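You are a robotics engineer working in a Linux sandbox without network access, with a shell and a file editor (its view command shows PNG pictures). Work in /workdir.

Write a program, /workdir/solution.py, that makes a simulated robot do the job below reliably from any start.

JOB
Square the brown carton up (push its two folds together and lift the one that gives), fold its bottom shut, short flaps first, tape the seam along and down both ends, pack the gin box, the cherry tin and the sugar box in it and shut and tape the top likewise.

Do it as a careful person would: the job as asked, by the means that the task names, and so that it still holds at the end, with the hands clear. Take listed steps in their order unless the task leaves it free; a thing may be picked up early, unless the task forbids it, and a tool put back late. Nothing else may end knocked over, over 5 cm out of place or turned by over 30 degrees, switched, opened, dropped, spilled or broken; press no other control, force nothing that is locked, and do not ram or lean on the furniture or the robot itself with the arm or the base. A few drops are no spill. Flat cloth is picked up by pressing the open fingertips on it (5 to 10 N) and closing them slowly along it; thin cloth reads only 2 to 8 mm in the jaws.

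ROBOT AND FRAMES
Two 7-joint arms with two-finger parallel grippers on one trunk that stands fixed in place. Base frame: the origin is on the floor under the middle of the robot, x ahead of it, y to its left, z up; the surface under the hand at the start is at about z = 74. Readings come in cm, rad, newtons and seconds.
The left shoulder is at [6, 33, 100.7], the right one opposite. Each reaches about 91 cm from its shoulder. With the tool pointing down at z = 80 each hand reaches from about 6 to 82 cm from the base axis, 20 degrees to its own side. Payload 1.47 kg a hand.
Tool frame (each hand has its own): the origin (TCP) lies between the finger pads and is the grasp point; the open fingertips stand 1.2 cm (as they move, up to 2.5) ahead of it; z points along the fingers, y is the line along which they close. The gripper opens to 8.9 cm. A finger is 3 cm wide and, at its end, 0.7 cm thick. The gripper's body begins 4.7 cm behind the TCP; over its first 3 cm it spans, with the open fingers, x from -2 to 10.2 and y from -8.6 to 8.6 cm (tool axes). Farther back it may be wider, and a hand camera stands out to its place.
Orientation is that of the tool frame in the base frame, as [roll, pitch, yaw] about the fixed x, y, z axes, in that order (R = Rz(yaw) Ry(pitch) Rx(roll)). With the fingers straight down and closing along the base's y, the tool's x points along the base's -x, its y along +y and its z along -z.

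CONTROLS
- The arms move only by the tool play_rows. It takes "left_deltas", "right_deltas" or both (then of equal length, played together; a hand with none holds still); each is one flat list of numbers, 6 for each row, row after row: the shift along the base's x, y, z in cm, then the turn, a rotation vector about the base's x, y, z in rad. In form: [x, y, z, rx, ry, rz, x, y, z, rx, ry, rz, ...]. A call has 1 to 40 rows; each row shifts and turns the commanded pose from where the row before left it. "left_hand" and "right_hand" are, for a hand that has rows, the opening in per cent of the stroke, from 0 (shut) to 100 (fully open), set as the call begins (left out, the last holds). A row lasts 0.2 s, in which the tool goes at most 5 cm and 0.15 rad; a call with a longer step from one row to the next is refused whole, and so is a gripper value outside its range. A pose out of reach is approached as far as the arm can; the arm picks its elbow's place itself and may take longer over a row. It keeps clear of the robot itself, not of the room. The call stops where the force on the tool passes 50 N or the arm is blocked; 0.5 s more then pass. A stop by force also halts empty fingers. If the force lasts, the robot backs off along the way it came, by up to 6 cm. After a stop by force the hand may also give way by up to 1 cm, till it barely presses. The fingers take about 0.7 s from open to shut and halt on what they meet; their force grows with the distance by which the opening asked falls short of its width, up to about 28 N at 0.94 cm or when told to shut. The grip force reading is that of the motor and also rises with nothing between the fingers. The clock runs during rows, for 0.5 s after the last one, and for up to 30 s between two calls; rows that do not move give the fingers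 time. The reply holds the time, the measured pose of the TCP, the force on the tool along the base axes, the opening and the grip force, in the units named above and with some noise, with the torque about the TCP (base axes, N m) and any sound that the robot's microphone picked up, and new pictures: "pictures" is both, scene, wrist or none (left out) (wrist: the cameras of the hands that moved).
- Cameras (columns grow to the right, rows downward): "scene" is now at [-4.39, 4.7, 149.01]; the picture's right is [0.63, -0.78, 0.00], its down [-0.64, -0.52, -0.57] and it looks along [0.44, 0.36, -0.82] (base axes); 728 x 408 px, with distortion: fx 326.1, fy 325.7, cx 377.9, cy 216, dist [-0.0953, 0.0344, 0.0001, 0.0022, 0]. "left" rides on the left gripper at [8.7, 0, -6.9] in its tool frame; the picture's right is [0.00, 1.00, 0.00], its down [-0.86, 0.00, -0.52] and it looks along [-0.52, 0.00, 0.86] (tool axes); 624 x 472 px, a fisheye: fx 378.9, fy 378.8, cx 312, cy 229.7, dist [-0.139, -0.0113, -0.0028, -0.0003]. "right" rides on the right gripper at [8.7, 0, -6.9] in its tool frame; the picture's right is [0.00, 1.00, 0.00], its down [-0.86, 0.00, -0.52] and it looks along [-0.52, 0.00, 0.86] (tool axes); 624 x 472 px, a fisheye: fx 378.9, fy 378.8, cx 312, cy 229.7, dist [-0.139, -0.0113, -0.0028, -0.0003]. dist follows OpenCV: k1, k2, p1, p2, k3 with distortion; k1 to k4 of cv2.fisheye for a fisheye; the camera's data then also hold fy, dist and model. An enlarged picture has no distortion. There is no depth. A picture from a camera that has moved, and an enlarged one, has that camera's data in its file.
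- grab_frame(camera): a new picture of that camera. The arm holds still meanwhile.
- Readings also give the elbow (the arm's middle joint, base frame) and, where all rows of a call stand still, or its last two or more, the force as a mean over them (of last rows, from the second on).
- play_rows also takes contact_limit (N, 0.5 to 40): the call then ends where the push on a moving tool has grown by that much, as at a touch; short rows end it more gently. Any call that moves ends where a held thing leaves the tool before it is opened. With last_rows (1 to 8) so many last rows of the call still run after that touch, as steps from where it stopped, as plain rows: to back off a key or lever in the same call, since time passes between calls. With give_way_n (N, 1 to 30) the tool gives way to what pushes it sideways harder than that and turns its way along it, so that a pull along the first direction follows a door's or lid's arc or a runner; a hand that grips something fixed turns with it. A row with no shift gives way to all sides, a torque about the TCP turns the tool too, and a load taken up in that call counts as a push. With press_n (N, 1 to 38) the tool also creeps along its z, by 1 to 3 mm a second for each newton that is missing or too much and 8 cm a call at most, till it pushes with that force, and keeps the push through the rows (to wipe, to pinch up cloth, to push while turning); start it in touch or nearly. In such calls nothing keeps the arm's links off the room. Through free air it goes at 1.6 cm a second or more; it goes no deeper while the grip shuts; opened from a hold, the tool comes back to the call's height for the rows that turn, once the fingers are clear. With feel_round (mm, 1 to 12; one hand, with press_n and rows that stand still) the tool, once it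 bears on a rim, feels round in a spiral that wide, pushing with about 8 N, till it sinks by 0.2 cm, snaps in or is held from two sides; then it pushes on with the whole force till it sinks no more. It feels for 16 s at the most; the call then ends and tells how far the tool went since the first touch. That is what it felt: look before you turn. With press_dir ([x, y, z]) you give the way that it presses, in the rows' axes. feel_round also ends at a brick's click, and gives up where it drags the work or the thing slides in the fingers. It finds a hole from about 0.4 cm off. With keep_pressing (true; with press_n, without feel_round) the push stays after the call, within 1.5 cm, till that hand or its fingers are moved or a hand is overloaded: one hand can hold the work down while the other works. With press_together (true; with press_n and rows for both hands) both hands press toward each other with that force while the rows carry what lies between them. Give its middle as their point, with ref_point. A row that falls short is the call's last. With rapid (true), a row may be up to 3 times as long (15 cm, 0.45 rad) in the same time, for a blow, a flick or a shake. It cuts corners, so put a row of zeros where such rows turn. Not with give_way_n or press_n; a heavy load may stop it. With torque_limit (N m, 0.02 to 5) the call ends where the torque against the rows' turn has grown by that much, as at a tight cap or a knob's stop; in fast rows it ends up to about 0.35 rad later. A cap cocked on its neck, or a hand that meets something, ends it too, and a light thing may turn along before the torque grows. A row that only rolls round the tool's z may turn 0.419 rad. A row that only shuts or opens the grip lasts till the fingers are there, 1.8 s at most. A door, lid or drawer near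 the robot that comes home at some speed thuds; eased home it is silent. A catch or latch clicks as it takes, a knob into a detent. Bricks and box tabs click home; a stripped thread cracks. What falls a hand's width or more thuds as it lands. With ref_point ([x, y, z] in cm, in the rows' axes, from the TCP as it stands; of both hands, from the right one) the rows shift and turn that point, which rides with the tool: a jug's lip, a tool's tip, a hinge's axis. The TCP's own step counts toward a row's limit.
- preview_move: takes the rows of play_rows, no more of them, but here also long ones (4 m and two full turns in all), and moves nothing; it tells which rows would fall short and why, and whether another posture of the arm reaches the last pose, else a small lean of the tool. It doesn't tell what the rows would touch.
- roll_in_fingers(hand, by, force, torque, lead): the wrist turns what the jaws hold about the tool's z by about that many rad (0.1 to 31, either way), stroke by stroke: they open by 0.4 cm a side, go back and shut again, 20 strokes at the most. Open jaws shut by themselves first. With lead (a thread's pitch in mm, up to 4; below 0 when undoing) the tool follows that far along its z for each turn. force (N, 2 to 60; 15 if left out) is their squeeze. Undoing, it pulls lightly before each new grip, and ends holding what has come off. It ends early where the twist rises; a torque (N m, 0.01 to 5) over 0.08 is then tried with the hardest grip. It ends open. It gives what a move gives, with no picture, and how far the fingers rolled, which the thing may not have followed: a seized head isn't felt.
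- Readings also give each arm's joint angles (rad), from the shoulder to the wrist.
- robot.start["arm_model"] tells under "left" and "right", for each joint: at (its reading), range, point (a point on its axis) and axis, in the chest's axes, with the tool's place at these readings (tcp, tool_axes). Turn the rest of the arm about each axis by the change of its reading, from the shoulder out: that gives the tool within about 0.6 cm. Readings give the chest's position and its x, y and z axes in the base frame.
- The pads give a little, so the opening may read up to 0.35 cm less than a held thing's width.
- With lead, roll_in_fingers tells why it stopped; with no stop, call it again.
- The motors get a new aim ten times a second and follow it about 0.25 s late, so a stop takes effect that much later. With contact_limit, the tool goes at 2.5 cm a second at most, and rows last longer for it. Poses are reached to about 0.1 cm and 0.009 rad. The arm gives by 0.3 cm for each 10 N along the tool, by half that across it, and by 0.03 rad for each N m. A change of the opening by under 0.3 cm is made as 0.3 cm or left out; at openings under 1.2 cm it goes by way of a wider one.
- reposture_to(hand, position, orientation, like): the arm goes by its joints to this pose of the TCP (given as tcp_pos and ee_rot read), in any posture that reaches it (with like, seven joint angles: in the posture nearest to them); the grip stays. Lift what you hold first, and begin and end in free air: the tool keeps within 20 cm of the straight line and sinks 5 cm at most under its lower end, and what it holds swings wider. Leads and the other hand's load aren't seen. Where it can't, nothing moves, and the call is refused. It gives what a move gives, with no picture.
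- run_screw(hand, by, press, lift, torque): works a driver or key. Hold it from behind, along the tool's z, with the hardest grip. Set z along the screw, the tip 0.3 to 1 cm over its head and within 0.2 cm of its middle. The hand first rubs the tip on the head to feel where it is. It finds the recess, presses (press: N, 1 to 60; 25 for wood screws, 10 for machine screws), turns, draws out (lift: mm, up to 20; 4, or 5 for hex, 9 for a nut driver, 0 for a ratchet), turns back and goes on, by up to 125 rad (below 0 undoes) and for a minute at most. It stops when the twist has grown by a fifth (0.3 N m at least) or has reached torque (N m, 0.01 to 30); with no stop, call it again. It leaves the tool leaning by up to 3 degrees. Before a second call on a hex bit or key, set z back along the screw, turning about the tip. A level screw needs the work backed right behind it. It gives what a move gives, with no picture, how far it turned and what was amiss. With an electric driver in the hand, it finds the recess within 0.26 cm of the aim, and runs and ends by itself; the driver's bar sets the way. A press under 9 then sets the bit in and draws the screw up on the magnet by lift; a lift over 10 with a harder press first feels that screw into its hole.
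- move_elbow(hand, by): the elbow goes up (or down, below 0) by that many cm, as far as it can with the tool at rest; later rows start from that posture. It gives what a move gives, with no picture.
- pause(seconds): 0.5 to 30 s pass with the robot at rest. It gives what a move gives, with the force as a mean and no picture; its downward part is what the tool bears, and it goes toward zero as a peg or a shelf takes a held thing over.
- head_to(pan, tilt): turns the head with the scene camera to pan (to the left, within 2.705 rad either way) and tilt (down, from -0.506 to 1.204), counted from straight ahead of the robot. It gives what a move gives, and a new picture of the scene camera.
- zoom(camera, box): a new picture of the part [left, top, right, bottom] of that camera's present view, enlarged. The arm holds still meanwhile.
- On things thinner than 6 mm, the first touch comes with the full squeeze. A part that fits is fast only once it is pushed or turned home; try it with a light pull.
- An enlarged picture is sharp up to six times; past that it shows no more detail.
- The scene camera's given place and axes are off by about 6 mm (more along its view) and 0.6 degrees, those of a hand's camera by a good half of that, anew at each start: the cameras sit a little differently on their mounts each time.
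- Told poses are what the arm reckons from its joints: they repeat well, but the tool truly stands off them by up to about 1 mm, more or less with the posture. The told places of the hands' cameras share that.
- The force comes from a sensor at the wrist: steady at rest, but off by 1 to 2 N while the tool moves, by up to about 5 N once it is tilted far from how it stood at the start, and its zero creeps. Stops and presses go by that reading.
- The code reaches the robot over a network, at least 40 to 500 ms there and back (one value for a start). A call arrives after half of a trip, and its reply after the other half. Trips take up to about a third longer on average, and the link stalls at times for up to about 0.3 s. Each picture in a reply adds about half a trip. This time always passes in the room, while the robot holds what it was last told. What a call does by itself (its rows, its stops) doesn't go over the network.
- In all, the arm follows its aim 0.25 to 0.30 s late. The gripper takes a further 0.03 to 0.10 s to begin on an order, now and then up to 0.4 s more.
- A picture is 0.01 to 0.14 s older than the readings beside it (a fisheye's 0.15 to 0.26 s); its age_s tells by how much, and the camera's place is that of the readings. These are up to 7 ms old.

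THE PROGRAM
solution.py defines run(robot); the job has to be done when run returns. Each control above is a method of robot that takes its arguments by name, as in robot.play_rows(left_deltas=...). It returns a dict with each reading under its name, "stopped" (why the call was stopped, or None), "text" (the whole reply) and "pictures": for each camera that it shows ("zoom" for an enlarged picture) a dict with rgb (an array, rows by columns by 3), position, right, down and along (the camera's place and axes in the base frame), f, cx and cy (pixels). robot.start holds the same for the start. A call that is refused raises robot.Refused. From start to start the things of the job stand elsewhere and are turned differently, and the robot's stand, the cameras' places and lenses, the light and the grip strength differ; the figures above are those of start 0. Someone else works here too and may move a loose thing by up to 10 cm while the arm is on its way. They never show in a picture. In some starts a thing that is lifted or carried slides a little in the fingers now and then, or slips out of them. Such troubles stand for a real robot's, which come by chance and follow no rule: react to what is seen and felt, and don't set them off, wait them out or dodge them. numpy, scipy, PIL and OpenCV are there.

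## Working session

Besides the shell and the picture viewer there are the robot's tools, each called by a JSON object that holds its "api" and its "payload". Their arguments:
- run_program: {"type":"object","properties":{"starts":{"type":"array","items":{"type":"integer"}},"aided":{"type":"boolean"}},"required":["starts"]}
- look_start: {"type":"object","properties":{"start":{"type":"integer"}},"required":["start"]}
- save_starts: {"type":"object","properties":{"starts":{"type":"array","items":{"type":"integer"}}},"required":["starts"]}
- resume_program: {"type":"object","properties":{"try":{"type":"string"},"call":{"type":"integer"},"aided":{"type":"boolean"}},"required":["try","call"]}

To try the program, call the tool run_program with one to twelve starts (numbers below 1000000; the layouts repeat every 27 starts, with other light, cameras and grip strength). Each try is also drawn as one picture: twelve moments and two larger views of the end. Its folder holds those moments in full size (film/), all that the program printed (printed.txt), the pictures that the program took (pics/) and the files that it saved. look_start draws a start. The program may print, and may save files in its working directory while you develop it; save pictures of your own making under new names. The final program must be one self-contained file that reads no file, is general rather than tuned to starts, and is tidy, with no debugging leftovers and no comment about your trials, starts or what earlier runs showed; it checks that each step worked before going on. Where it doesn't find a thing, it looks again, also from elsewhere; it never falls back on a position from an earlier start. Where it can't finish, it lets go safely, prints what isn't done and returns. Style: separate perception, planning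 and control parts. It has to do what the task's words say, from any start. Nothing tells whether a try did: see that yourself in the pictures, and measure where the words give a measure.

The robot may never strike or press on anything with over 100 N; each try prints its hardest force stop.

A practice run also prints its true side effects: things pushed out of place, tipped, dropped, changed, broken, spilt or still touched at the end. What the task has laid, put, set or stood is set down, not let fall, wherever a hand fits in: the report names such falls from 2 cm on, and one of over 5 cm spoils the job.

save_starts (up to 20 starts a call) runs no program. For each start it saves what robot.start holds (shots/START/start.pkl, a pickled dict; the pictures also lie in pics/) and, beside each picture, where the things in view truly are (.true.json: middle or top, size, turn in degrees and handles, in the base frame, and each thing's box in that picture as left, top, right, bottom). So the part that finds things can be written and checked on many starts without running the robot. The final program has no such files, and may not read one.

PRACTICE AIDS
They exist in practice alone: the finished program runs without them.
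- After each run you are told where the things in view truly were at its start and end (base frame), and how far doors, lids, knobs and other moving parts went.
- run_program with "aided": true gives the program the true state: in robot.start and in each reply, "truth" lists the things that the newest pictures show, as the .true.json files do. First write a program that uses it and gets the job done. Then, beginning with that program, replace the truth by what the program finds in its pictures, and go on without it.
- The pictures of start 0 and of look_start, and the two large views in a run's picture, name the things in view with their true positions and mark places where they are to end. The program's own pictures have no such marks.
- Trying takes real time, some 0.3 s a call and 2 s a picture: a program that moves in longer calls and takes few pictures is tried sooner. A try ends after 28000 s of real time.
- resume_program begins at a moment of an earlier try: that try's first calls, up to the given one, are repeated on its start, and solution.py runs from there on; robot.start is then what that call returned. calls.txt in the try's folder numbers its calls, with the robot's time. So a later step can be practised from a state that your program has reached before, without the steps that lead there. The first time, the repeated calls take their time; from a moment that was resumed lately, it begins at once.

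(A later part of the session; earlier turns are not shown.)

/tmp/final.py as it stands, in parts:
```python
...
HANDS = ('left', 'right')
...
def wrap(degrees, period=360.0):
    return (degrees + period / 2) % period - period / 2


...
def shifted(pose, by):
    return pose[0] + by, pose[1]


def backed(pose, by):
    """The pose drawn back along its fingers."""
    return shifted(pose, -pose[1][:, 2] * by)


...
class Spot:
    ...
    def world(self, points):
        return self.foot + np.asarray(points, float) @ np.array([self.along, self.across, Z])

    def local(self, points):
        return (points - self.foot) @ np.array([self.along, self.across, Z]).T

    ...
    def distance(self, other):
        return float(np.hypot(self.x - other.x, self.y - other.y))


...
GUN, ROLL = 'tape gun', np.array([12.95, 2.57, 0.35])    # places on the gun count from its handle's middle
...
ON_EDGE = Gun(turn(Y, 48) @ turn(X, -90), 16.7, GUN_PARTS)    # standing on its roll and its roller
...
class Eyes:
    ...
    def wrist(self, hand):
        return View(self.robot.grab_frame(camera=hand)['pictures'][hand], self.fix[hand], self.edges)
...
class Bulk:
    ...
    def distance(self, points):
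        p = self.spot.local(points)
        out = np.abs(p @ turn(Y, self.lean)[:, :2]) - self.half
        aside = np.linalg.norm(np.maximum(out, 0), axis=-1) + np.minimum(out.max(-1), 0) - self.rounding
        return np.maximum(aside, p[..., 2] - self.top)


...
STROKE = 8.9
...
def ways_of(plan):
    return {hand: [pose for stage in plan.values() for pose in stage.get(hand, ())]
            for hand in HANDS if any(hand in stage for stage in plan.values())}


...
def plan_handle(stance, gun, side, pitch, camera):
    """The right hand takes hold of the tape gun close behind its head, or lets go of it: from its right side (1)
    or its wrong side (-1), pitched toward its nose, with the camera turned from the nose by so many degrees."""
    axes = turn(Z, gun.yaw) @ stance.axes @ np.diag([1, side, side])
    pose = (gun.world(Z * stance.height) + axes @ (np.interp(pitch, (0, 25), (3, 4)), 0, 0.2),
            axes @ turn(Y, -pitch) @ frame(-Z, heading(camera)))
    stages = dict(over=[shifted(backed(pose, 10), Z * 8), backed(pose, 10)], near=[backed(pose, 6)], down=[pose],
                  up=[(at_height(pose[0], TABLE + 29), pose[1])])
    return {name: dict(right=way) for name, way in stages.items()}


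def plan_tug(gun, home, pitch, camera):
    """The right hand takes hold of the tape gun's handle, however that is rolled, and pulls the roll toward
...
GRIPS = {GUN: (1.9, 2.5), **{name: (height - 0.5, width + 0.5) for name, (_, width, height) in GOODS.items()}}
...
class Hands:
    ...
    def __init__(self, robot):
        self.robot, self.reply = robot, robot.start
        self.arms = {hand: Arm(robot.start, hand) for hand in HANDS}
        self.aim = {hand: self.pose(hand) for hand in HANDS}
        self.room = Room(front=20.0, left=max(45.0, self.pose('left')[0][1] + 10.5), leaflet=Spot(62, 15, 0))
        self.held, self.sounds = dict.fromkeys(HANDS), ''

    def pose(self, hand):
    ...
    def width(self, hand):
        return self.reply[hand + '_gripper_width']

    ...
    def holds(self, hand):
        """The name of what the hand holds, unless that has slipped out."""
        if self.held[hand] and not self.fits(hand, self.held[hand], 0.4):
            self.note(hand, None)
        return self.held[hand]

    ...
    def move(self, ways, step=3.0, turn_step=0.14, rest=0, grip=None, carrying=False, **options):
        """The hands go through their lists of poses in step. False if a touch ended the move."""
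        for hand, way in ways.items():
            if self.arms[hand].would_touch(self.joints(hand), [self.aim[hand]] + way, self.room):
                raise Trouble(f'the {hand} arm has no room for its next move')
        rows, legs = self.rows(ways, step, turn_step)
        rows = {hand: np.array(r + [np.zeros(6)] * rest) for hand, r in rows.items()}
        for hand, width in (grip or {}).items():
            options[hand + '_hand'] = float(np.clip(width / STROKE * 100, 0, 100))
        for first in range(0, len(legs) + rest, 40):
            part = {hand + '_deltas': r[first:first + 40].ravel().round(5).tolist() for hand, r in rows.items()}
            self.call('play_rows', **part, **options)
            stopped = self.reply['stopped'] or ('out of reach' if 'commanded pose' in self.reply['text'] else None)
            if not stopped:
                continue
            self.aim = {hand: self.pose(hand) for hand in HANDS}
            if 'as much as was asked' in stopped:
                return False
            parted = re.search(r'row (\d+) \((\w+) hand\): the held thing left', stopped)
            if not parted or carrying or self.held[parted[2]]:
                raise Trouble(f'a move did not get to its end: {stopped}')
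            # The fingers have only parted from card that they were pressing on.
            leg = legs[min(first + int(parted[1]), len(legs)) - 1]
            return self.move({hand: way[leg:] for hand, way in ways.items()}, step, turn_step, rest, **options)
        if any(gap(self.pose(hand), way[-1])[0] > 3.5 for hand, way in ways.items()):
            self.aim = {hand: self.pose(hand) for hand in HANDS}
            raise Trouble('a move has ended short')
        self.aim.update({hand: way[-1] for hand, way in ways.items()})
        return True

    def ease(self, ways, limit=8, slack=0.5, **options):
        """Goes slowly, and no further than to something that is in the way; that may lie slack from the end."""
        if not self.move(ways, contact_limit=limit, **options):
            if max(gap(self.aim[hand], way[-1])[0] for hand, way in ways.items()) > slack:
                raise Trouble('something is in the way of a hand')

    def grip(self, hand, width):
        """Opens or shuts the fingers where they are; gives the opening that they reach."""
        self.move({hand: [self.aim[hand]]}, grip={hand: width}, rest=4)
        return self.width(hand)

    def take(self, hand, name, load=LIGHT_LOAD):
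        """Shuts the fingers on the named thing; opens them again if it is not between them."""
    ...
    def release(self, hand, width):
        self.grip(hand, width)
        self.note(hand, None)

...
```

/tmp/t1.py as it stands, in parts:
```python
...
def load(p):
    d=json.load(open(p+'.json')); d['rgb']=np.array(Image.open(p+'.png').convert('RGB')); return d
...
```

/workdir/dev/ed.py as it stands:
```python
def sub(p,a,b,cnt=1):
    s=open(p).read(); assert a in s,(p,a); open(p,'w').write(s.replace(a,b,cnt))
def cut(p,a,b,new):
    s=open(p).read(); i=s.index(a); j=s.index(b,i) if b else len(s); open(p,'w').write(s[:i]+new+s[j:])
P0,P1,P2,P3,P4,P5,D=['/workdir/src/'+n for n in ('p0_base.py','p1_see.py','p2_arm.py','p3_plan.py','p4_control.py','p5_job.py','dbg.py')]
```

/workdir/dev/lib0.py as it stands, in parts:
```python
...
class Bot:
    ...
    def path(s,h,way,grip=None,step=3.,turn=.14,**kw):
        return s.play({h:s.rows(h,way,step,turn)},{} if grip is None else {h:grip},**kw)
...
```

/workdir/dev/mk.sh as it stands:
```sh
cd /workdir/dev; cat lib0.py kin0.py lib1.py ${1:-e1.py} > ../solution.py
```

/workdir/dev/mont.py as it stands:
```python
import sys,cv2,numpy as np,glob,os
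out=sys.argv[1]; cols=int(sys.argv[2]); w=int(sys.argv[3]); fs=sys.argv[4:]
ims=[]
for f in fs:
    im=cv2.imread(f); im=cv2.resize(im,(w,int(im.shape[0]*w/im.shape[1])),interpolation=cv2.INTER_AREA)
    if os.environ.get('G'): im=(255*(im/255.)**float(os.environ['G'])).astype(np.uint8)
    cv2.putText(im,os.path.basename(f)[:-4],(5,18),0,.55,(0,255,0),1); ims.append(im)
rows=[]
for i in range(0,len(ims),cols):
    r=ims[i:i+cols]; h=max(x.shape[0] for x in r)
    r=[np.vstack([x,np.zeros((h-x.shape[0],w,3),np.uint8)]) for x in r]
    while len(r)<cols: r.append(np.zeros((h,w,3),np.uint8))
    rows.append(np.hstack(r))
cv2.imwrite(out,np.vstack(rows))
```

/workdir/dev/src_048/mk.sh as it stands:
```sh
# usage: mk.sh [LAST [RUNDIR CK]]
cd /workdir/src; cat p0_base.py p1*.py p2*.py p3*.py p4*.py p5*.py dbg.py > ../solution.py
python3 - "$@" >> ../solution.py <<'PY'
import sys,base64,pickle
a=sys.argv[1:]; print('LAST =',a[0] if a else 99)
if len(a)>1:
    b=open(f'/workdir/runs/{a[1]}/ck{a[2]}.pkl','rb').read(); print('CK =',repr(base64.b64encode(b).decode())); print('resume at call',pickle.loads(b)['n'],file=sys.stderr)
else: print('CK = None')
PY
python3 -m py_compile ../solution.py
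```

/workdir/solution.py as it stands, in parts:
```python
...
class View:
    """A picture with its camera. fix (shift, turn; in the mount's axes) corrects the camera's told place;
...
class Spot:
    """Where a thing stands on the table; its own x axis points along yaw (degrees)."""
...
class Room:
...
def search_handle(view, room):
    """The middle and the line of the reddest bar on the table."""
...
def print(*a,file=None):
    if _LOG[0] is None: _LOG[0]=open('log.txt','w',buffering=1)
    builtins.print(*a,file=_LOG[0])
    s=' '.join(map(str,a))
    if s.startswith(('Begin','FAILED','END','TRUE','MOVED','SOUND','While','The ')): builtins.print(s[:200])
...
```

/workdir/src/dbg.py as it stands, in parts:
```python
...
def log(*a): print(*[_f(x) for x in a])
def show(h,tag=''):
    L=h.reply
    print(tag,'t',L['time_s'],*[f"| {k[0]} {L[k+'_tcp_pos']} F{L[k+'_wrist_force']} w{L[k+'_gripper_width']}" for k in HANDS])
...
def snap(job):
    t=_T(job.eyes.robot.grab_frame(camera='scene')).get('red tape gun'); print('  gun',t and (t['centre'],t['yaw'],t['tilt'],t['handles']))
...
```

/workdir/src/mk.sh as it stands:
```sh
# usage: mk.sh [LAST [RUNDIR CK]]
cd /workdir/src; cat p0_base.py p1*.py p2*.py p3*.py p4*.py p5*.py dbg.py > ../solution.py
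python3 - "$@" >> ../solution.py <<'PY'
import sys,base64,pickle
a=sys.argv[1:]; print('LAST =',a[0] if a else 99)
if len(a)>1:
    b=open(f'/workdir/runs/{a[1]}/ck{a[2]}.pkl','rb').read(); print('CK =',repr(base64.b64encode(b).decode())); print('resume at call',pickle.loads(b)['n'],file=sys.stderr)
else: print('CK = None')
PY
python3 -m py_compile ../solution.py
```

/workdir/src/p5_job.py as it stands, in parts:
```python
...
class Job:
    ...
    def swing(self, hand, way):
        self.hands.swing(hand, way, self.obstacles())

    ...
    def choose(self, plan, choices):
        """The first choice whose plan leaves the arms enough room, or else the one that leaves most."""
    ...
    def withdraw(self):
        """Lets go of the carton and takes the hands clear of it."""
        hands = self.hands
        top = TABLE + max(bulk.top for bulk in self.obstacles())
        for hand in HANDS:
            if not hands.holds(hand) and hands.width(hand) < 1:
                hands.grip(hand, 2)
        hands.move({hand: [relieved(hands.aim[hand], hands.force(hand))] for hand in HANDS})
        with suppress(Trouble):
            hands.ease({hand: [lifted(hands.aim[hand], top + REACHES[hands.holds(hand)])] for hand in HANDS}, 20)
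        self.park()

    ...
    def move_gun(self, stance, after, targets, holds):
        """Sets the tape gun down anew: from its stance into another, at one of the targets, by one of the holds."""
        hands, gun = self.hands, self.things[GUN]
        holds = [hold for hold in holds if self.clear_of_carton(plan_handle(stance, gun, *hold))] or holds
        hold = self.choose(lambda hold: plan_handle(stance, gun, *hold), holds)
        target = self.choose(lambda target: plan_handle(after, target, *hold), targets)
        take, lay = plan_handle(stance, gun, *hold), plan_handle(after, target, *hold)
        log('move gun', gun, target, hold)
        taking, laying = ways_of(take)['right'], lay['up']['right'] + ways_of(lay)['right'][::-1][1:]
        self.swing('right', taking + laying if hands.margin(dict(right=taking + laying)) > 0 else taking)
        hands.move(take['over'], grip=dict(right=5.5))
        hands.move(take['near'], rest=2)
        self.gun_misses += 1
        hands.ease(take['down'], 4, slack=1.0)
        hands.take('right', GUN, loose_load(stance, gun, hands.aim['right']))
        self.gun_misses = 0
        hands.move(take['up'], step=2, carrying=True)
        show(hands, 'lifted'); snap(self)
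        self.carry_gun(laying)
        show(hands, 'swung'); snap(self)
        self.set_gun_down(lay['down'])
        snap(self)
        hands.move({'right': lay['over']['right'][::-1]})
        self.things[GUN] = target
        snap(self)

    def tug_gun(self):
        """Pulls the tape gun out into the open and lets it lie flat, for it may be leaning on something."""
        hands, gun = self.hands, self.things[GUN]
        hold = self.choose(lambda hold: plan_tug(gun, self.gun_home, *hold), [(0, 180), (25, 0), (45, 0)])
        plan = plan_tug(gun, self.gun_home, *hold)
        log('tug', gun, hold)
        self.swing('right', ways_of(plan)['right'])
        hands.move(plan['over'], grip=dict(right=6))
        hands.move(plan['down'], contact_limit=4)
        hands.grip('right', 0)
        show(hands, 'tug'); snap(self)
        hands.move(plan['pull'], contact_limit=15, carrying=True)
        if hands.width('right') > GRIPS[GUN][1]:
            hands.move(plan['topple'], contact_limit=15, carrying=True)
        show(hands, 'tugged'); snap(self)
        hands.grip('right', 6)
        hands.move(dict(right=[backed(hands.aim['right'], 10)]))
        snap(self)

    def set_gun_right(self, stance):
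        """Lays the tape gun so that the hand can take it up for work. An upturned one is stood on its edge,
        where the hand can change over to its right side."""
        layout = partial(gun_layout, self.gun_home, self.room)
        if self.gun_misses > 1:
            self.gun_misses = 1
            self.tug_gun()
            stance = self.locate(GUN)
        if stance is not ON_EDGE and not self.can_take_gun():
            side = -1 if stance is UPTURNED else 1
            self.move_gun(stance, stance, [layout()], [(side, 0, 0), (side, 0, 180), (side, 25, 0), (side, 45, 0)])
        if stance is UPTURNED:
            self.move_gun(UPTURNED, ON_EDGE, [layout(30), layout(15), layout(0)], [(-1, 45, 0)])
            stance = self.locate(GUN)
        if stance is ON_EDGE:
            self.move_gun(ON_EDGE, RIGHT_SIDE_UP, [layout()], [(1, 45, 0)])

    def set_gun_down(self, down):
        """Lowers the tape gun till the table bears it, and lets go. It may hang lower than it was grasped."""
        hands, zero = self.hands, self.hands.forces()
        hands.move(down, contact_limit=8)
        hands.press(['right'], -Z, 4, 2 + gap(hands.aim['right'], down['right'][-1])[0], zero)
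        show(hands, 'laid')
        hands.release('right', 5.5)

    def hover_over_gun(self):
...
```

```bash
cd /workdir; cat src/p2_arm.py; sed -n 1,54p src/p3_plan.py; sed -n 425,432p src/p3_plan.py
```

```text
# ================================================================ planning: free room and arm postures

@dataclass
class Bulk:
    """A box with rounded corners that stands on the table; it may lean toward its x by so many degrees."""
    spot: Spot
    half: tuple
    top: float
    rounding: float = 0.0
    lean: float = 0.0

    def distance(self, points):
        p = self.spot.local(points)
        out = np.abs(p @ turn(Y, self.lean)[:, :2]) - self.half
        aside = np.linalg.norm(np.maximum(out, 0), axis=-1) + np.minimum(out.max(-1), 0) - self.rounding
        return np.maximum(aside, p[..., 2] - self.top)


@dataclass
class Balls:
    centres: np.ndarray
    radii: np.ndarray
    top = 0.0    # there is no use in going over them

    def distance(self, points):
        return (np.linalg.norm(points[..., None, :] - self.centres, axis=-1) - self.radii).min(-1)


def bulks(things):
    """What the goods and the tape gun take up where they lie."""
    out = []
    for name, spot in things.items():
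        if name == GUN:
            roll, nose = (Spot(*spot.world(p)[:2], spot.yaw) for p in (ROLL, (16, -2.5, 0)))
            out += [Bulk(spot, (6.8, 1), 4.4), Bulk(roll, (0, 0), 5.7, 5.3), Bulk(nose, (9.5, 2.5), 5.9)]
        else:
            length, width, height = GOODS[name]
            rounding = width / 2 if length == width else 0
            out.append(Bulk(spot, (length / 2 - rounding, width / 2 - rounding), height, rounding))
    return out


def fixtures(room):
    """The leaflet and the window."""
    return [Bulk(Spot(*room.leaflet.world((6, 0, 0))[:2], room.leaflet.yaw), (6, LEAFLET + 1), 27, lean=25),
            Bulk(Spot(50, room.left + 50.5, 0), (150, 50), 200)]


def clearance(points, obstacles):
    return min((bulk.distance(points).min() for bulk in obstacles), default=np.inf)


@dataclass
class Load:
    """What a hand holds, in its tool frame: balls round it (place, radius), and the side that may not point down."""
    balls: list
    top: np.ndarray


LIGHT_LOAD = Load([], -Z)


class Arm:
    """Kinematics of one arm, on many postures at once."""

    def __init__(self, start, hand):
        model = start['arm_model'][hand]
        chest, origin = np.array(start['chest axes']).T, np.array(start['chest position'])
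        self.rest = np.array(model['at'])
        self.low, self.high = np.array(model['range']).T
        self.points = np.array(model['point']) @ chest.T + origin
        self.axes = np.array([unit(a) for a in model['axis']]) @ chest.T
        self.tcp = chest @ model['tcp'] + origin
        tool = chest @ np.array(model['tool_axes']).T
        self.tool = frame(tool[:, 2], tool[:, 0])
        self.skew = [np.cross(np.eye(3), a) for a in self.axes]
        self.side, self.load = SIDES[hand], LIGHT_LOAD

    def forward(self, q):
        spin, shift = np.tile(np.eye(3), (len(q), 1, 1)), np.zeros((len(q), 3))
        points, axes = np.empty((2, len(q), 7, 3))
        for i, (point, skew) in enumerate(zip(self.points, self.skew)):
            points[:, i], axes[:, i] = spin @ point + shift, spin @ self.axes[i]
            d = (q[:, i] - self.rest[i])[:, None, None]
            spin = spin @ (np.eye(3) + np.sin(d) * skew + (1 - np.cos(d)) * (skew @ skew))
            shift = points[:, i] - spin @ point
        return spin @ self.tcp + shift, spin @ self.tool, points, axes

    def solve(self, pose, q, rounds):
        """Least joint motion to the pose; gives the postures and how far each falls short."""
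        for _ in range(rounds):
            p, tool, points, axes = self.forward(q)
            miss = np.hstack([(pose[0] - p) / 30, rotvec(pose[1] @ tool.transpose(0, 2, 1))])
            jt = np.concatenate([np.cross(axes, p[:, None] - points) / 30, axes], axis=2)
            step = (jt @ np.linalg.solve(jt.transpose(0, 2, 1) @ jt + 1e-4 * np.eye(6), miss[..., None]))[..., 0]
            step *= 0.3 / np.maximum(np.abs(step).max(1, keepdims=True), 0.3)
            q = np.clip(q + step, self.low, self.high)
        return q, 30 * np.abs(miss).max(1)

    def balls(self, q):
        """Centres and radii of balls that hold the links, and of those that hold the hand."""
        p, tool, points, axes = self.forward(q)
        shoulder, upper, elbow, wrist = (points[:, i] for i in (1, 2, 3, 4))
        fore = wrist + axes[:, 4] * np.sum(axes[:, 4] * (elbow - wrist), 1, keepdims=True)
        out = axes[:, 3] * self.side    # the forearm is cranked to this side
        links = [(elbow + out * 7, 6), (fore + (wrist - fore) * 0.27 + out * 7, 6), (elbow - out * 2, 6)]
        links += [(upper, 7), ((shoulder + upper) / 2, 8)]
        links += [(wrist + axes[:, 5] * s, 5.5) for s in (-3.5, 3.5)]
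        links += [(fore + (wrist - fore) * s, 6) for s in (0.25, 0.5, 0.75)]
        links += [(p - tool[:, :, 2] * s, 5) for s in (22, 27)]
        parts = [((0, 3, 0), 2.5), ((0, -3, 0), 2.5), ((0, 5.5, -6), 3.2), ((0, -5.5, -6), 3.2),
                 ((8.5, 0, -7.5), 3.2), ((-3, 0, -16), 5), ((0, 0, -12), 5)]
        hand = [(p + tool @ np.array(place, float), r) for place, r in parts + self.load.balls]
        return [(np.stack([c for c, _ in group], 1), np.array([r for _, r in group])) for group in (links, hand)]

    def clearance(self, q, obstacles):
        """Free room (cm) between each posture and the obstacles."""
        return np.min([(bulk.distance(centres) - radii).min(1)
                       for centres, radii in self.balls(q) for bulk in obstacles], 0)

    def margin(self, q, room):
        """Free room (cm) round each posture. Joint limits and singular postures count in; a near touch counts extra."""
        (links, radii), (hand, hand_radii) = self.balls(q)
        every, all_radii = np.concatenate([links, hand], 1), np.r_[radii, hand_radii]
        fixed = np.minimum(*(bulk.distance(every) - all_radii + 0.5 for bulk in fixtures(room)))
        mast = np.hypot(every[..., 0] + 8, every[..., 1]) - all_radii - 6
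        table = links[..., 2] - radii - TABLE - 6
        limits = 25 * np.minimum(q - self.low, self.high - q)
        stretch = 25 * (q[:, 3:4] - 0.35)
        singular = 12 * (np.hypot(np.sin(q[:, 1:2]), np.cos(q[:, 2:3])) - 0.25)
        upset = 25 * (self.forward(q)[1][:, 2:] @ self.load.top + 0.25)
        near = fixed + 3 * np.minimum(fixed - 1.5, 0)
        return np.concatenate([near, mast, table, limits, stretch, singular, upset], 1).min(1)

    def trace(self, q, way):
        """The postures that each of q passes through on the way's straight lines, and how far they fall short."""
        for a, b in zip(way, way[1:]):
            distance, angle = gap(a, b)
            count = int(max(distance / 3, angle / 0.12)) + 1
            for k in range(1, count + 1):
                q, short = self.solve(between(a, b, k / count), q, 3)
                yield q, short

    def follow(self, q, way, room):
        """The least margin while each posture follows the way, and where it ends."""
        worst = self.margin(q, room)
        for after, short in self.trace(q, way):
            calm, q = 15 * (0.6 - np.abs(after - q).max(1)), after
            worst = np.minimum.reduce([worst, calm, np.where(short > 0.3, -20 - short, self.margin(q, room))])
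        return worst, q

    def would_touch(self, q, way, room):
        """Whether the arm would run into the leaflet or the window if it followed the way from the posture."""
        free = self.clearance(np.vstack([q] + [after for after, _ in self.trace(q[None], way)]), fixtures(room))
        return free.min() < min(-0.3, free[0] - 0.1)

    def postures(self, pose):
        """Postures that reach the pose, with the elbow in many places."""
        toward = np.radians(bearing(pose[0] - pose[1][:, 2] * 25 - self.points[0]))
        seeds = [[toward + swing, pitch, -swing, 1.8, 0, 1.2, roll] for swing in np.linspace(-1.2, 1.2, 7)
                 for pitch in (-0.4, 0.5) for roll in (-2, 0, 2)]
        q, short = self.solve(pose, np.array(seeds), 40)
        return q[short < 0.05]

    def best_posture(self, way, room, now=None, obstacles=()):
        """The posture at the way's first pose that leaves most room: on the way, and on the swing to it from now."""
        q = self.postures(way[0])
        if not len(q):
            return -99.0, -99.0, None
        on_way = self.follow(q, way, room)[0]
        on_swing = np.full(len(q), np.inf)
        # Plain postures are preferred; an upright upper arm leaves open which way the robot turns it.
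        cost = np.abs(q[:, [2, 4]]) @ (1.0, 0.4) + 3 * (np.abs(q[:, 2]) > 2.2) + 2 * (np.abs(q[:, 1]) < 0.12)
        if now is not None:
            allowed = max(0.0, 3 - self.margin(now[None], room)[0])
            for share in np.linspace(0.06, 0.94, 15):
                passing = now + (q - now) * share
                on_swing = np.minimum.reduce([on_swing, self.margin(passing, room) + allowed,
                                              self.clearance(passing, obstacles)])
            cost += 0.1 * np.abs(q - now).sum(1)
        least = np.minimum(on_way, on_swing)
        best = np.argmax(np.minimum(least, 6) + np.minimum(least - 2, 0) - cost)
        return on_way[best], on_swing[best], q[best]


# ================================================================ planning: poses of the hands
# A plan is a dict of stages, in their order; a stage gives each hand that moves in it a list of poses.

STROKE = 8.9
SIDES = {'left': 1, 'right': -1}
PARK = {'left': (np.array([23.0, 32.0, 116.0]), frame(-Z, heading(-15))),
        'right': (np.array([23.0, -33.0, 116.0]), frame(-Z, heading(15)))}
STOPS = {hand: [PARK[hand], shifted(PARK[hand], X * 14 - Y * 14 * side), shifted(PARK[hand], X * 24 - Y * 8 * side)]
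         for hand, side in SIDES.items()}


def ways_of(plan):
    return {hand: [pose for stage in plan.values() for pose in stage.get(hand, ())]
            for hand in HANDS if any(hand in stage for stage in plan.values())}


def both(pose, values):
    """A stage in which each hand goes through pose(hand, value)."""
    return {hand: [pose(hand, value) for value in values] for hand in HANDS}


def ahead(width):
    """How far the fingertips stand ahead of the TCP."""
    return np.sqrt(30.25 - (width / 2 - 0.87) ** 2) - 3


def hand_points(pose, width):
    """Corners of the fingers, knuckles, body and camera."""
    knuckle = [np.interp(width, (0, 3.5, 6.3, 8.9), v) for v in ((5.1, 6.7, 7.8, 8.6), (-4, -4.7, -5.6, -6.8))]
    parts = [block((4.6, 10.2, 0), (0, 0, -4.7)), block((7.4, 8.4, 0), (0, 0, -15.5)),
             block((2.3, 3.4, 3.7), (-4.65, 0, -10.15)), block((3.3, 3.6, 3.2), (8.95, 0, -8.1))]
    for side in (1, -1):
        parts += [block((breadth, 1.3, 3), (0, side * (width / 2 + 0.65), ahead(width) - 2.4)) for breadth in (1, 3)]
        parts += [block((3, 0.6, 0), (0, side * (width / 2 + 0.3), ahead(width))),
                  block((1.4, 0, 0), (0, side * knuckle[0], knuckle[1]))]
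    return pose[0] + np.vstack(parts) @ pose[1].T


def pointing(spot, hand, lean, pitch):
    """Where the fingers point: down, pitched forward, with the hand leaning out to its own side."""
    return (spot.along * sin(pitch) - Z * cos(pitch)) * cos(lean) - spot.across * SIDES[hand] * sin(lean)


def outward(spot, hand, lean, pitch):
    return frame(pointing(spot, hand, lean, pitch), spot.across * SIDES[hand])


def touch(point, tool, width=0.0, x=0.0, y=0.0):
    """The pose that has the fingertips' place (x, y) at the point."""
    return point - tool @ (x, y, ahead(width)), tool


def stand(point, tool, width=0.0, y=0.0):
    """The pose that has the fingertips' lower edge at the point's height."""
# The hand fits between the carton's walls only aslant, which sets this pattern.
SLOTS = {'gin box': (-0.9, 0.7, 228), 'cherry tin': (-7.75, 2.25, -36), 'sugar box': (6.6, -2.6, 135)}
MIRRORS = (-1, 1), (-1, -1), (1, 1), (1, -1)    # the ways round in which it can lie
# The openings that each thing may read in the fingers (a good also on its side), and how far down it may reach.
GRIPS = {GUN: (1.9, 2.5), **{name: (height - 0.5, width + 0.5) for name, (_, width, height) in GOODS.items()}}
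REACHES = {None: 3, GUN: 20, **dict.fromkeys(GOODS, 5)}
FLOOR, CARRY = 0.72, 23.5    # heights over the table: the carton's floor, and the foot of a good on its way in
```

```bash
cd /workdir; cat dev/slips.py; python3 dev/slips.py 2>&1 | cut -c1-260 | tail -40
```

```text
import glob,re,sys
n=0
for f in sorted(glob.glob('runs/0[4-9]*_start*/log.txt')):
    L=open(f).read().split('\n'); step=''
    n+=sum(l.startswith('weights') for l in L)
    for i,l in enumerate(L):
        if l.startswith('=='): step=' '.join(l.split()[1:3])
        if l.startswith('STOP') and 'right hand): the held thing left' in l and ('tape' in step or 'gun' in step):
            at=re.search(r'\| r (\[.*?\])',L[i+1]); fn=[re.search(r'in (\w+)$',x).group(1) for x in L[i+2:i+7] if x.startswith('  File')]
            code=[x.strip()[11:40] for x in L[i+2:i+7] if x.startswith('    ') and 'move' in x][:1]
            res=[x[:60] for x in L[i+2:i+30] if x.startswith('find ')][:1] or [x[:66] for x in L[i+2:i+30] if x.startswith('sight')][:1]
            print(f.split('/')[1],step[:6],l[13:22],at and at.group(1),*fn[:1],*code,*res)
print(n,'tapings')
052_start19 6 tape in row 5  [57.43, -19.9, 103.16] carry_gun move(dict(right=way[:1]), ste sight tape gun (55.8 -22.7 -10.8) (57.4 -21.2 4.7) 0.91
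055_start11 18 tap in row 8  [56.15, -17.86, 102.03] carry_gun move(dict(right=way[:1]), ste sight tape gun (58.9 -23.9 -5.0) (51.1 -18.5 -14.8) 0.6
055_start11 18 tap in row 2  [30.52, 5.13, 93.98] run move(dict(right=[mark.pressin find tape gun (41.5 3.9 -17.7) 0.04
057_start0 18 tap in row 8  [47.63, -10.18, 101.97] carry_gun move(dict(right=way[:1]), ste find tape gun (48.5 4.8 2.4) 0.0
057_start4 7 retu in row 15 [56.5, -20.38, 101.8] carry_gun move(dict(right=way[:1]), ste find tape gun (51.4 7.3 -9.5) 0.5
058_start24 6 tape in row 8  [53.49, -22.34, 92.13] take_gun plan['up'], step=2.5) find tape gun (46.6 -24.5 -6.7) 0.92
058_start24 6 tape in row 10 [51.07, -25.05, 97.49] take_gun plan['up'], step=2.5) find tape gun (42.3 -23.8 -12.6) 0.93
058_start24 18 tap in row 16 [54.07, -22.16, 98.62] put_gun_back
058_start26 18 tap in row 6  [51.98, -23.04, 88.04] put_gun_back plan['over'], step=2.5) sight tape gun (47.5 -22.9 -2.2) (46.1 -23.7 -18.8) 0.77 0.07
066_start18 19 ret in row 9  [42.25, -10.9, 110.62] find tape gun (34.8 -17.8 -0.6) 0.93 False False
066_start18 19 ret in row 5  [41.44, -7.9, 86.31] take_gun plan['up'], step=2.5) find tape gun (37.2 -7.8 -1.0) 0.92 False False
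066_start4 6 tape in row 11 [52.81, -14.98, 107.47] carry_gun move(dict(right=way[:1]), ste find tape gun (49.4 -11.1 -5.8) 0.93 False False
067_start28 6 tape in row 5  [54.88, -21.33, 102.67] carry_gun move(dict(right=way[:1]), ste find tape gun (50.6 -27.7 -2.9) 0.74 True False
067_start30 6 tape in row 11 [59.96, -19.91, 98.72] take_gun plan['up'], step=2.5) find tape gun (56.2 -19.3 10.2) 0.94 False False
067_start30 6 tape in row 1  [59.96, -19.91, 98.73] grip hand: [self.aim[hand]]}, grip find tape gun (56.2 -19.3 10.2) 0.94 False False
067_start33 19 ret in row 5  [48.29, -9.2, 107.11] put_gun_back plan_tape(self.shape, self.sp find tape gun (53.1 6.5 -5.7) 0.47 False False
113 tapings
```

```bash
cd /workdir; ls runs/068_start0/pics | grep -v json | tail -30 | tr '\n' ' '; cat dev/v.py | head -20; sed -n '/== rescue/,$p' runs/068_start0/log.txt | cut -c1-200 | grep -v "^ *File\|^ *\^\|^ *~\|^$" | tail -48
```

```text
212_right.png 213_zoom.png 217_right.png 220_right.png 228_scene.png 231_scene.png 235_scene.png 237_scene.png 244_scene.png 247_scene.png 252_scene.png 254_scene.png 256_zoom.png 259_right.png 261_zoom.png 265_scene.png 269_right.png 272_right.png 274_zoom.png 280_scene.png 284_right.png 287_right.png 289_zoom.png 295_scene.png 299_right.png 300_zoom.png 305_scene.png 307_scene.png 310_scene.png 312_zoom.png import pickle,glob,sys,json,time
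sys.path.insert(0,'/workdir')
from solution import *
L=pickle.load(open('/workdir/dev/layouts.pkl','rb'))
for s in range(27):
    d=pickle.load(open(glob.glob(f'/workdir/runs/0[23][901]_start{s}/survey.pkl')[-1],'rb'))
    room=find_room(View(d['pic'])); view=View(d.get('zoom',d['pic'])); o=f'{s:2}'
    deep = (room.front, room.front + 50)
    places = {name: (deep, (room.left - 32, room.left), 90) for name in GOODS}
    places[GUN] = (deep, (room.left - 88, room.left - 55), 45); things={}
    for name, (xs, ys, swing) in places.items():
        p,q = fit([view], SHAPES[name], search(view, SHAPES[name], xs, ys), 6, swing); things[name]=p
        o+=' %.1f/%.2f'%(p.distance(Spot(**L[s][1][name])),q)
    spot=fit([view], FLAT, search(view, FLAT, (room.front - 8, room.back), (room.left - 80, room.left - 10)), 6, 45)[0]
    t0=time.time(); t=flat_target(spot,room,bulks(things)); dn=plan_square(t,0)['down']
    log(o,spot,'same' if t is spot else t,clearance(hand_points(dn['left'][1],0),bulks(things)),clearance(hand_points(dn['right'][1],STROKE),bulks(things)),time.time()-t0)
    hands.ease(take['down'], 4, slack=1.0)
    raise Trouble('something is in the way of a hand')
<run_path>.Trouble: something is in the way of a hand
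TROUBLE t 485.6 | l [22.99, 31.99, 115.99] F[0.5, 0.1, 0.6] w2.01 | r [45.01, -28.13, 82.13] F[1.1, -0.6, 3.0] w5.71
  # TROUBLE bB=47 bW=92 fB=46 lB=90 lW=88 | ([56.8, 10.8, 87.1], 21.0, 90)
sight tape gun (43.1 -30.5 52.0) (45.3 -28.7 40.0) 0.0 1.0
sight tape gun (43.1 -30.5 52.0) (42.0 -36.3 71.8) 0.47 0.09
find tape gun (46.5 -31.5 71.1) 0.83 False False
choose [7.67]
choose [5.53]
move gun (46.5 -31.5 71.1) (47.5 -11.9 0.0) (1, 0, 0)
STOP stopped in row 1 (right hand): the force on the tool changed by as much as was asked; the commanded pose now lies on the row's line, as far along as the tool got
at t 513.0 | l [22.99, 31.99, 116.0] F[0.3, 0.4, 0.4] w2.01 | r [47.62, -28.66, 81.58] F[-0.7, -0.9, 4.4] w5.8
Beginning a step anew: something is in the way of a hand.
Traceback (most recent call last):
<run_path>.Trouble: something is in the way of a hand
TROUBLE t 513.0 | l [22.99, 31.99, 116.0] F[0.3, 0.4, 0.4] w2.01 | r [47.62, -28.66, 81.58] F[-0.7, -0.9, 4.4] w5.8
  # TROUBLE bB=47 bW=92 fB=46 lB=90 lW=88 | ([56.8, 10.8, 87.1], 21.0, 90)
sight tape gun (46.5 -31.5 71.1) (46.8 -34.5 59.1) 0.0 1.0
find tape gun (49.8 -32.0 82.4) 0.83 False False
choose [6.22]
tug (49.8 -32.0 82.4) (0, 180)
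STOP stopped in row 2 (right hand): the force on the tool changed by as much as was asked; the commanded pose now lies on the row's line, as far along as the tool got
at t 532.6 | l [22.99, 31.99, 116.0] F[-0.2, 0.1, 0.0] w2.01 | r [49.6, -33.1, 83.38] F[-0.3, -0.8, 2.6] w6.04
tug t 534.8 | l [22.99, 31.99, 115.99] F[-0.1, 0.1, 0.0] w2.01 | r [49.68, -33.11, 83.56] F[0.5, -1.0, 4.6] w0.0
  gun ([47.5, -22.0, 79.9], 104.0, 92, [[49.8, -31.2, 80.1]])
TRUE MOVE 272 red tape gun [ 47.5 -22.   79.9] [ 46.5 -21.2  80.9] 129.0 107
STOP stopped in row 2 (right hand): the force on the tool changed by as much as was asked; the commanded pose now lies on the row's line, as far along as the tool got
at t 537.4 | l [22.98, 31.98, 116.0] F[-0.1, -0.1, 0.2] w2.01 | r [51.5, -30.74, 82.22] F[-1.3, -2.7, 4.8] w0.0
tugged t 537.4 | l [22.98, 31.98, 116.0] F[-0.1, -0.1, 0.2] w2.01 | r [51.5, -30.74, 82.22] F[-1.3, -2.7, 4.8] w0.0
  gun ([46.5, -21.2, 80.9], 129.0, 107, [[51.8, -28.7, 78.8]])
TRUE MOVE 274 red tape gun [ 46.5 -21.2  80.9] [ 43.5 -20.9  80.5] 129.0 104
  gun ([43.7, -20.5, 79.9], 121.0, 90, [[48.6, -28.7, 80.4]])
find tape gun (50.6 -29.6 110.9) 0.74 False False
choose [7.73]
choose [5.53]
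move gun (50.6 -29.6 110.9) (47.5 -11.9 0.0) (1, 0, 0)
STOP stopped in row 1 (right hand): the force on the tool changed by as much as was asked; the commanded pose now lies on the row's line, as far along as the tool got
at t 552.3 | l [23.0, 31.98, 115.99] F[0.0, 0.1, 0.0] w2.01 | r [49.77, -26.89, 83.7] F[0.4, -0.7, 2.1] w5.53
Traceback (most recent call last):
<run_path>.Trouble: something is in the way of a hand
FAILED exp
END after 5 fold_long_flaps call 282 real 894
```

```bash
cd /workdir; cat > /tmp/t.py <<'EOF'
import sys,json,glob; sys.path.insert(0,'/workdir')
from solution import *
from PIL import Image
room=Room(28,59,Spot(70,20,0))
for f in sorted(glob.glob('runs/068_start0/pics/*_right.png'))[4:]:
    j=json.load(open(f[:-4]+'.json')); j['rgb']=np.array(Image.open(f).convert('RGB'))
    if 'f' not in j: print(j.keys()); break
    b=search_handle(View(j,np.zeros(6),(28,59)),room); print(f[-14:],np.round(j['position'],1),b)
EOF
python3 /tmp/t.py; rm -f log.txt; python3 dev/mont.py pics/a.png 3 420 runs/068_start0/pics/{269,272,284,287,299,217}_right.png
```

```text
(no output)
```

View /workdir/pics/a.png

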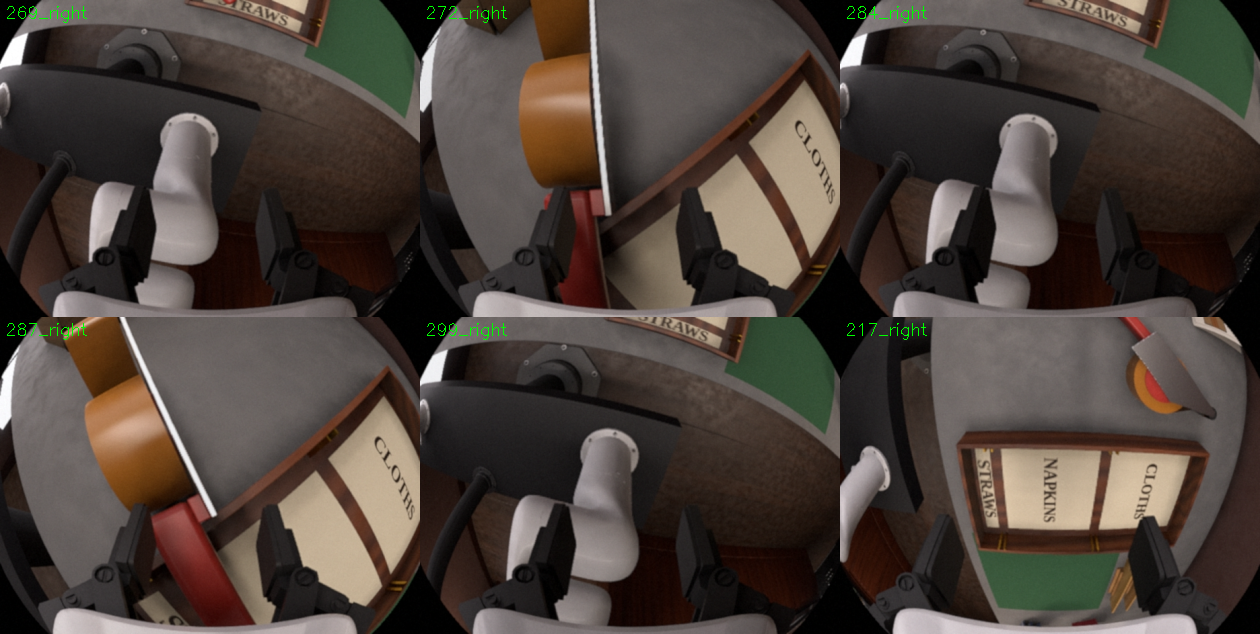

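```bash
cd /workdir; sed -i 's/^from PIL/from builtins import print\nfrom PIL/' /tmp/t.py; python3 /tmp/t.py; rm -f log.txt
```

```text
/187_right.png [ 31.2 -30.8 122.9] Spot(x=np.float64(34.0), y=np.float64(-41.0), yaw=90)
/199_right.png [ 31.2 -30.7 122.9] Spot(x=np.float64(34.5), y=np.float64(-41.0), yaw=90)
/212_right.png [ 31.2 -30.8 123. ] Spot(x=np.float64(34.5), y=np.float64(-41.0), yaw=90)
/217_right.png [ 49.7  -9.2 114.5] Spot(x=np.float64(65.5), y=np.float64(-14.5), yaw=130)
/220_right.png [ 50.4  14.3 114.5] Spot(x=np.float64(61.5), y=np.float64(-3.5), yaw=130)
/259_right.png [ 46.4 -26.1  97.7] Spot(x=np.float64(41.0), y=np.float64(-26.5), yaw=50)
/269_right.png [ 31.2 -30.8 123. ] Spot(x=np.float64(34.0), y=np.float64(-40.0), yaw=90)
/272_right.png [ 46.4 -26.1  97.7] Spot(x=np.float64(41.0), y=np.float64(-26.5), yaw=50)
/284_right.png [ 31.3 -30.7 123. ] Spot(x=np.float64(34.0), y=np.float64(-41.0), yaw=90)
/287_right.png [ 46.4 -26.1  97.8] Spot(x=np.float64(44.0), y=np.float64(-28.0), yaw=80)
/299_right.png [ 31.3 -30.8 122.9] Spot(x=np.float64(34.0), y=np.float64(-40.0), yaw=90)
```

```bash
cd /workdir; cat > /tmp/e.py <<'EOF'
exec(open('/workdir/dev/ed.py').read())
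cut(P5,"    def tug_gun(self):","    def set_gun_right(self, stance):",'''    def tug_gun(self):
        """Pulls the tape gun out into the open and lets it lie flat, for it may be leaning on something."""
        hands, gun = self.hands, self.things[GUN]
        hold = self.choose(lambda hold: plan_tug(gun, self.gun_home, *hold), [(0, 180), (25, 0), (45, 0)])
        plan = plan_tug(gun, self.gun_home, *hold)
        self.swing('right', ways_of(plan)['right'])
        hands.move(plan['over'], grip=dict(right=STROKE))
        bar = search_handle(self.eyes.wrist('right'), self.room)
        log('tug', gun, bar, hold)
        if bar.distance(gun) < 8:
            aside = gun.world((0, gun.local(bar.foot)[1], 0))
            plan = plan_tug(Spot(*aside[:2], gun.yaw + wrap(bar.yaw - gun.yaw, 180)), self.gun_home, *hold)
            hands.move({'right': plan['over']['right'][1:]}, rest=2)
        hands.move(plan['down'], contact_limit=4)
        with suppress(Trouble):    # the gun may fall over in the fingers at any time
            hands.grip('right', 0)
            show(hands, 'tug'); snap(self)
            hands.move(plan['pull'], contact_limit=15, carrying=True)
            if hands.width('right') > GRIPS[GUN][1]:
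                hands.move(plan['topple'], contact_limit=15, carrying=True)
        show(hands, 'tugged'); snap(self)
        hands.grip('right', STROKE)
        hands.move(dict(right=[backed(hands.aim['right'], 10)]))
        snap(self)

''')
sub(P5,"""        hands.move(take['near'], rest=2)
        self.gun_misses += 1
        hands.ease(take['down'], 4, slack=1.0)
""","""        self.gun_misses += 1
        hands.ease(take['down'], 4, slack=1.0)
""")
sub(P5,"""        hands.move(take['over'], grip=dict(right=5.5))
""","""        hands.move(take['over'], grip=dict(right=5.5), rest=2)
""")
sub(P3,"""    stages = dict(over=[shifted(backed(pose, 10), Z * 8), backed(pose, 10)], near=[backed(pose, 6)], down=[pose],
""","""    stages = dict(over=[shifted(backed(pose, 10), Z * 8), backed(pose, 10)], down=[pose],
""")
sub(P5,"""        self.set_gun_down(lay['down'])
""","""        self.set_gun_down(lay['down'], 7.5 if after is ON_EDGE else 5.5)
""")
sub(P5,"""    def set_gun_down(self, down):
""","""    def set_gun_down(self, down, opening=5.5):
""")
sub(P5,"""        hands.release('right', 5.5)
""","""        hands.release('right', opening)
""")
sub(P5,"""            if not hands.holds(hand) and hands.width(hand) < 1:
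                hands.grip(hand, 2)
""","""            if not hands.holds(hand) and hands.shut[hand]:
                hands.grip(hand, hands.width(hand) + 2)
""")
sub(P4,"""        self.held, self.sounds = dict.fromkeys(HANDS), ''
""","""        self.held, self.shut, self.sounds = dict.fromkeys(HANDS), dict.fromkeys(HANDS, False), ''
""")
sub(P4,"""            options[hand + '_hand'] = float(np.clip(width / STROKE * 100, 0, 100))
""","""            options[hand + '_hand'], self.shut[hand] = float(np.clip(width / STROKE * 100, 0, 100)), width == 0
""")
EOF
python3 /tmp/e.py; grep -n "'near'\]" src/p5_job.py | head -20; python3 src/final.py /tmp/final.py
```

```text
245:                hands.move(plan['near'], grip=dict(left=0, right=0))
255:        hands.move(plan['near'], grip=dict(left=0, right=0))
356:            hands.move(pin['near'], grip=dict(left=STROKE))
520:        hands.move(plan['near'])
673:            hands.move(plan['near'], grip=dict(left=0), rest=3)
700:        hands.move(plan['near'])
722:        hands.move(plan['near'])
2226 lines; long: []
```

```bash
cd /workdir; sh src/mk.sh; timeout 550 python3 dev/mock.py 4 2>&1 | tail -3
```

```text
start 4 front 37 left 52 back 81
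   gun swings
   sim 690 cpu 23
```

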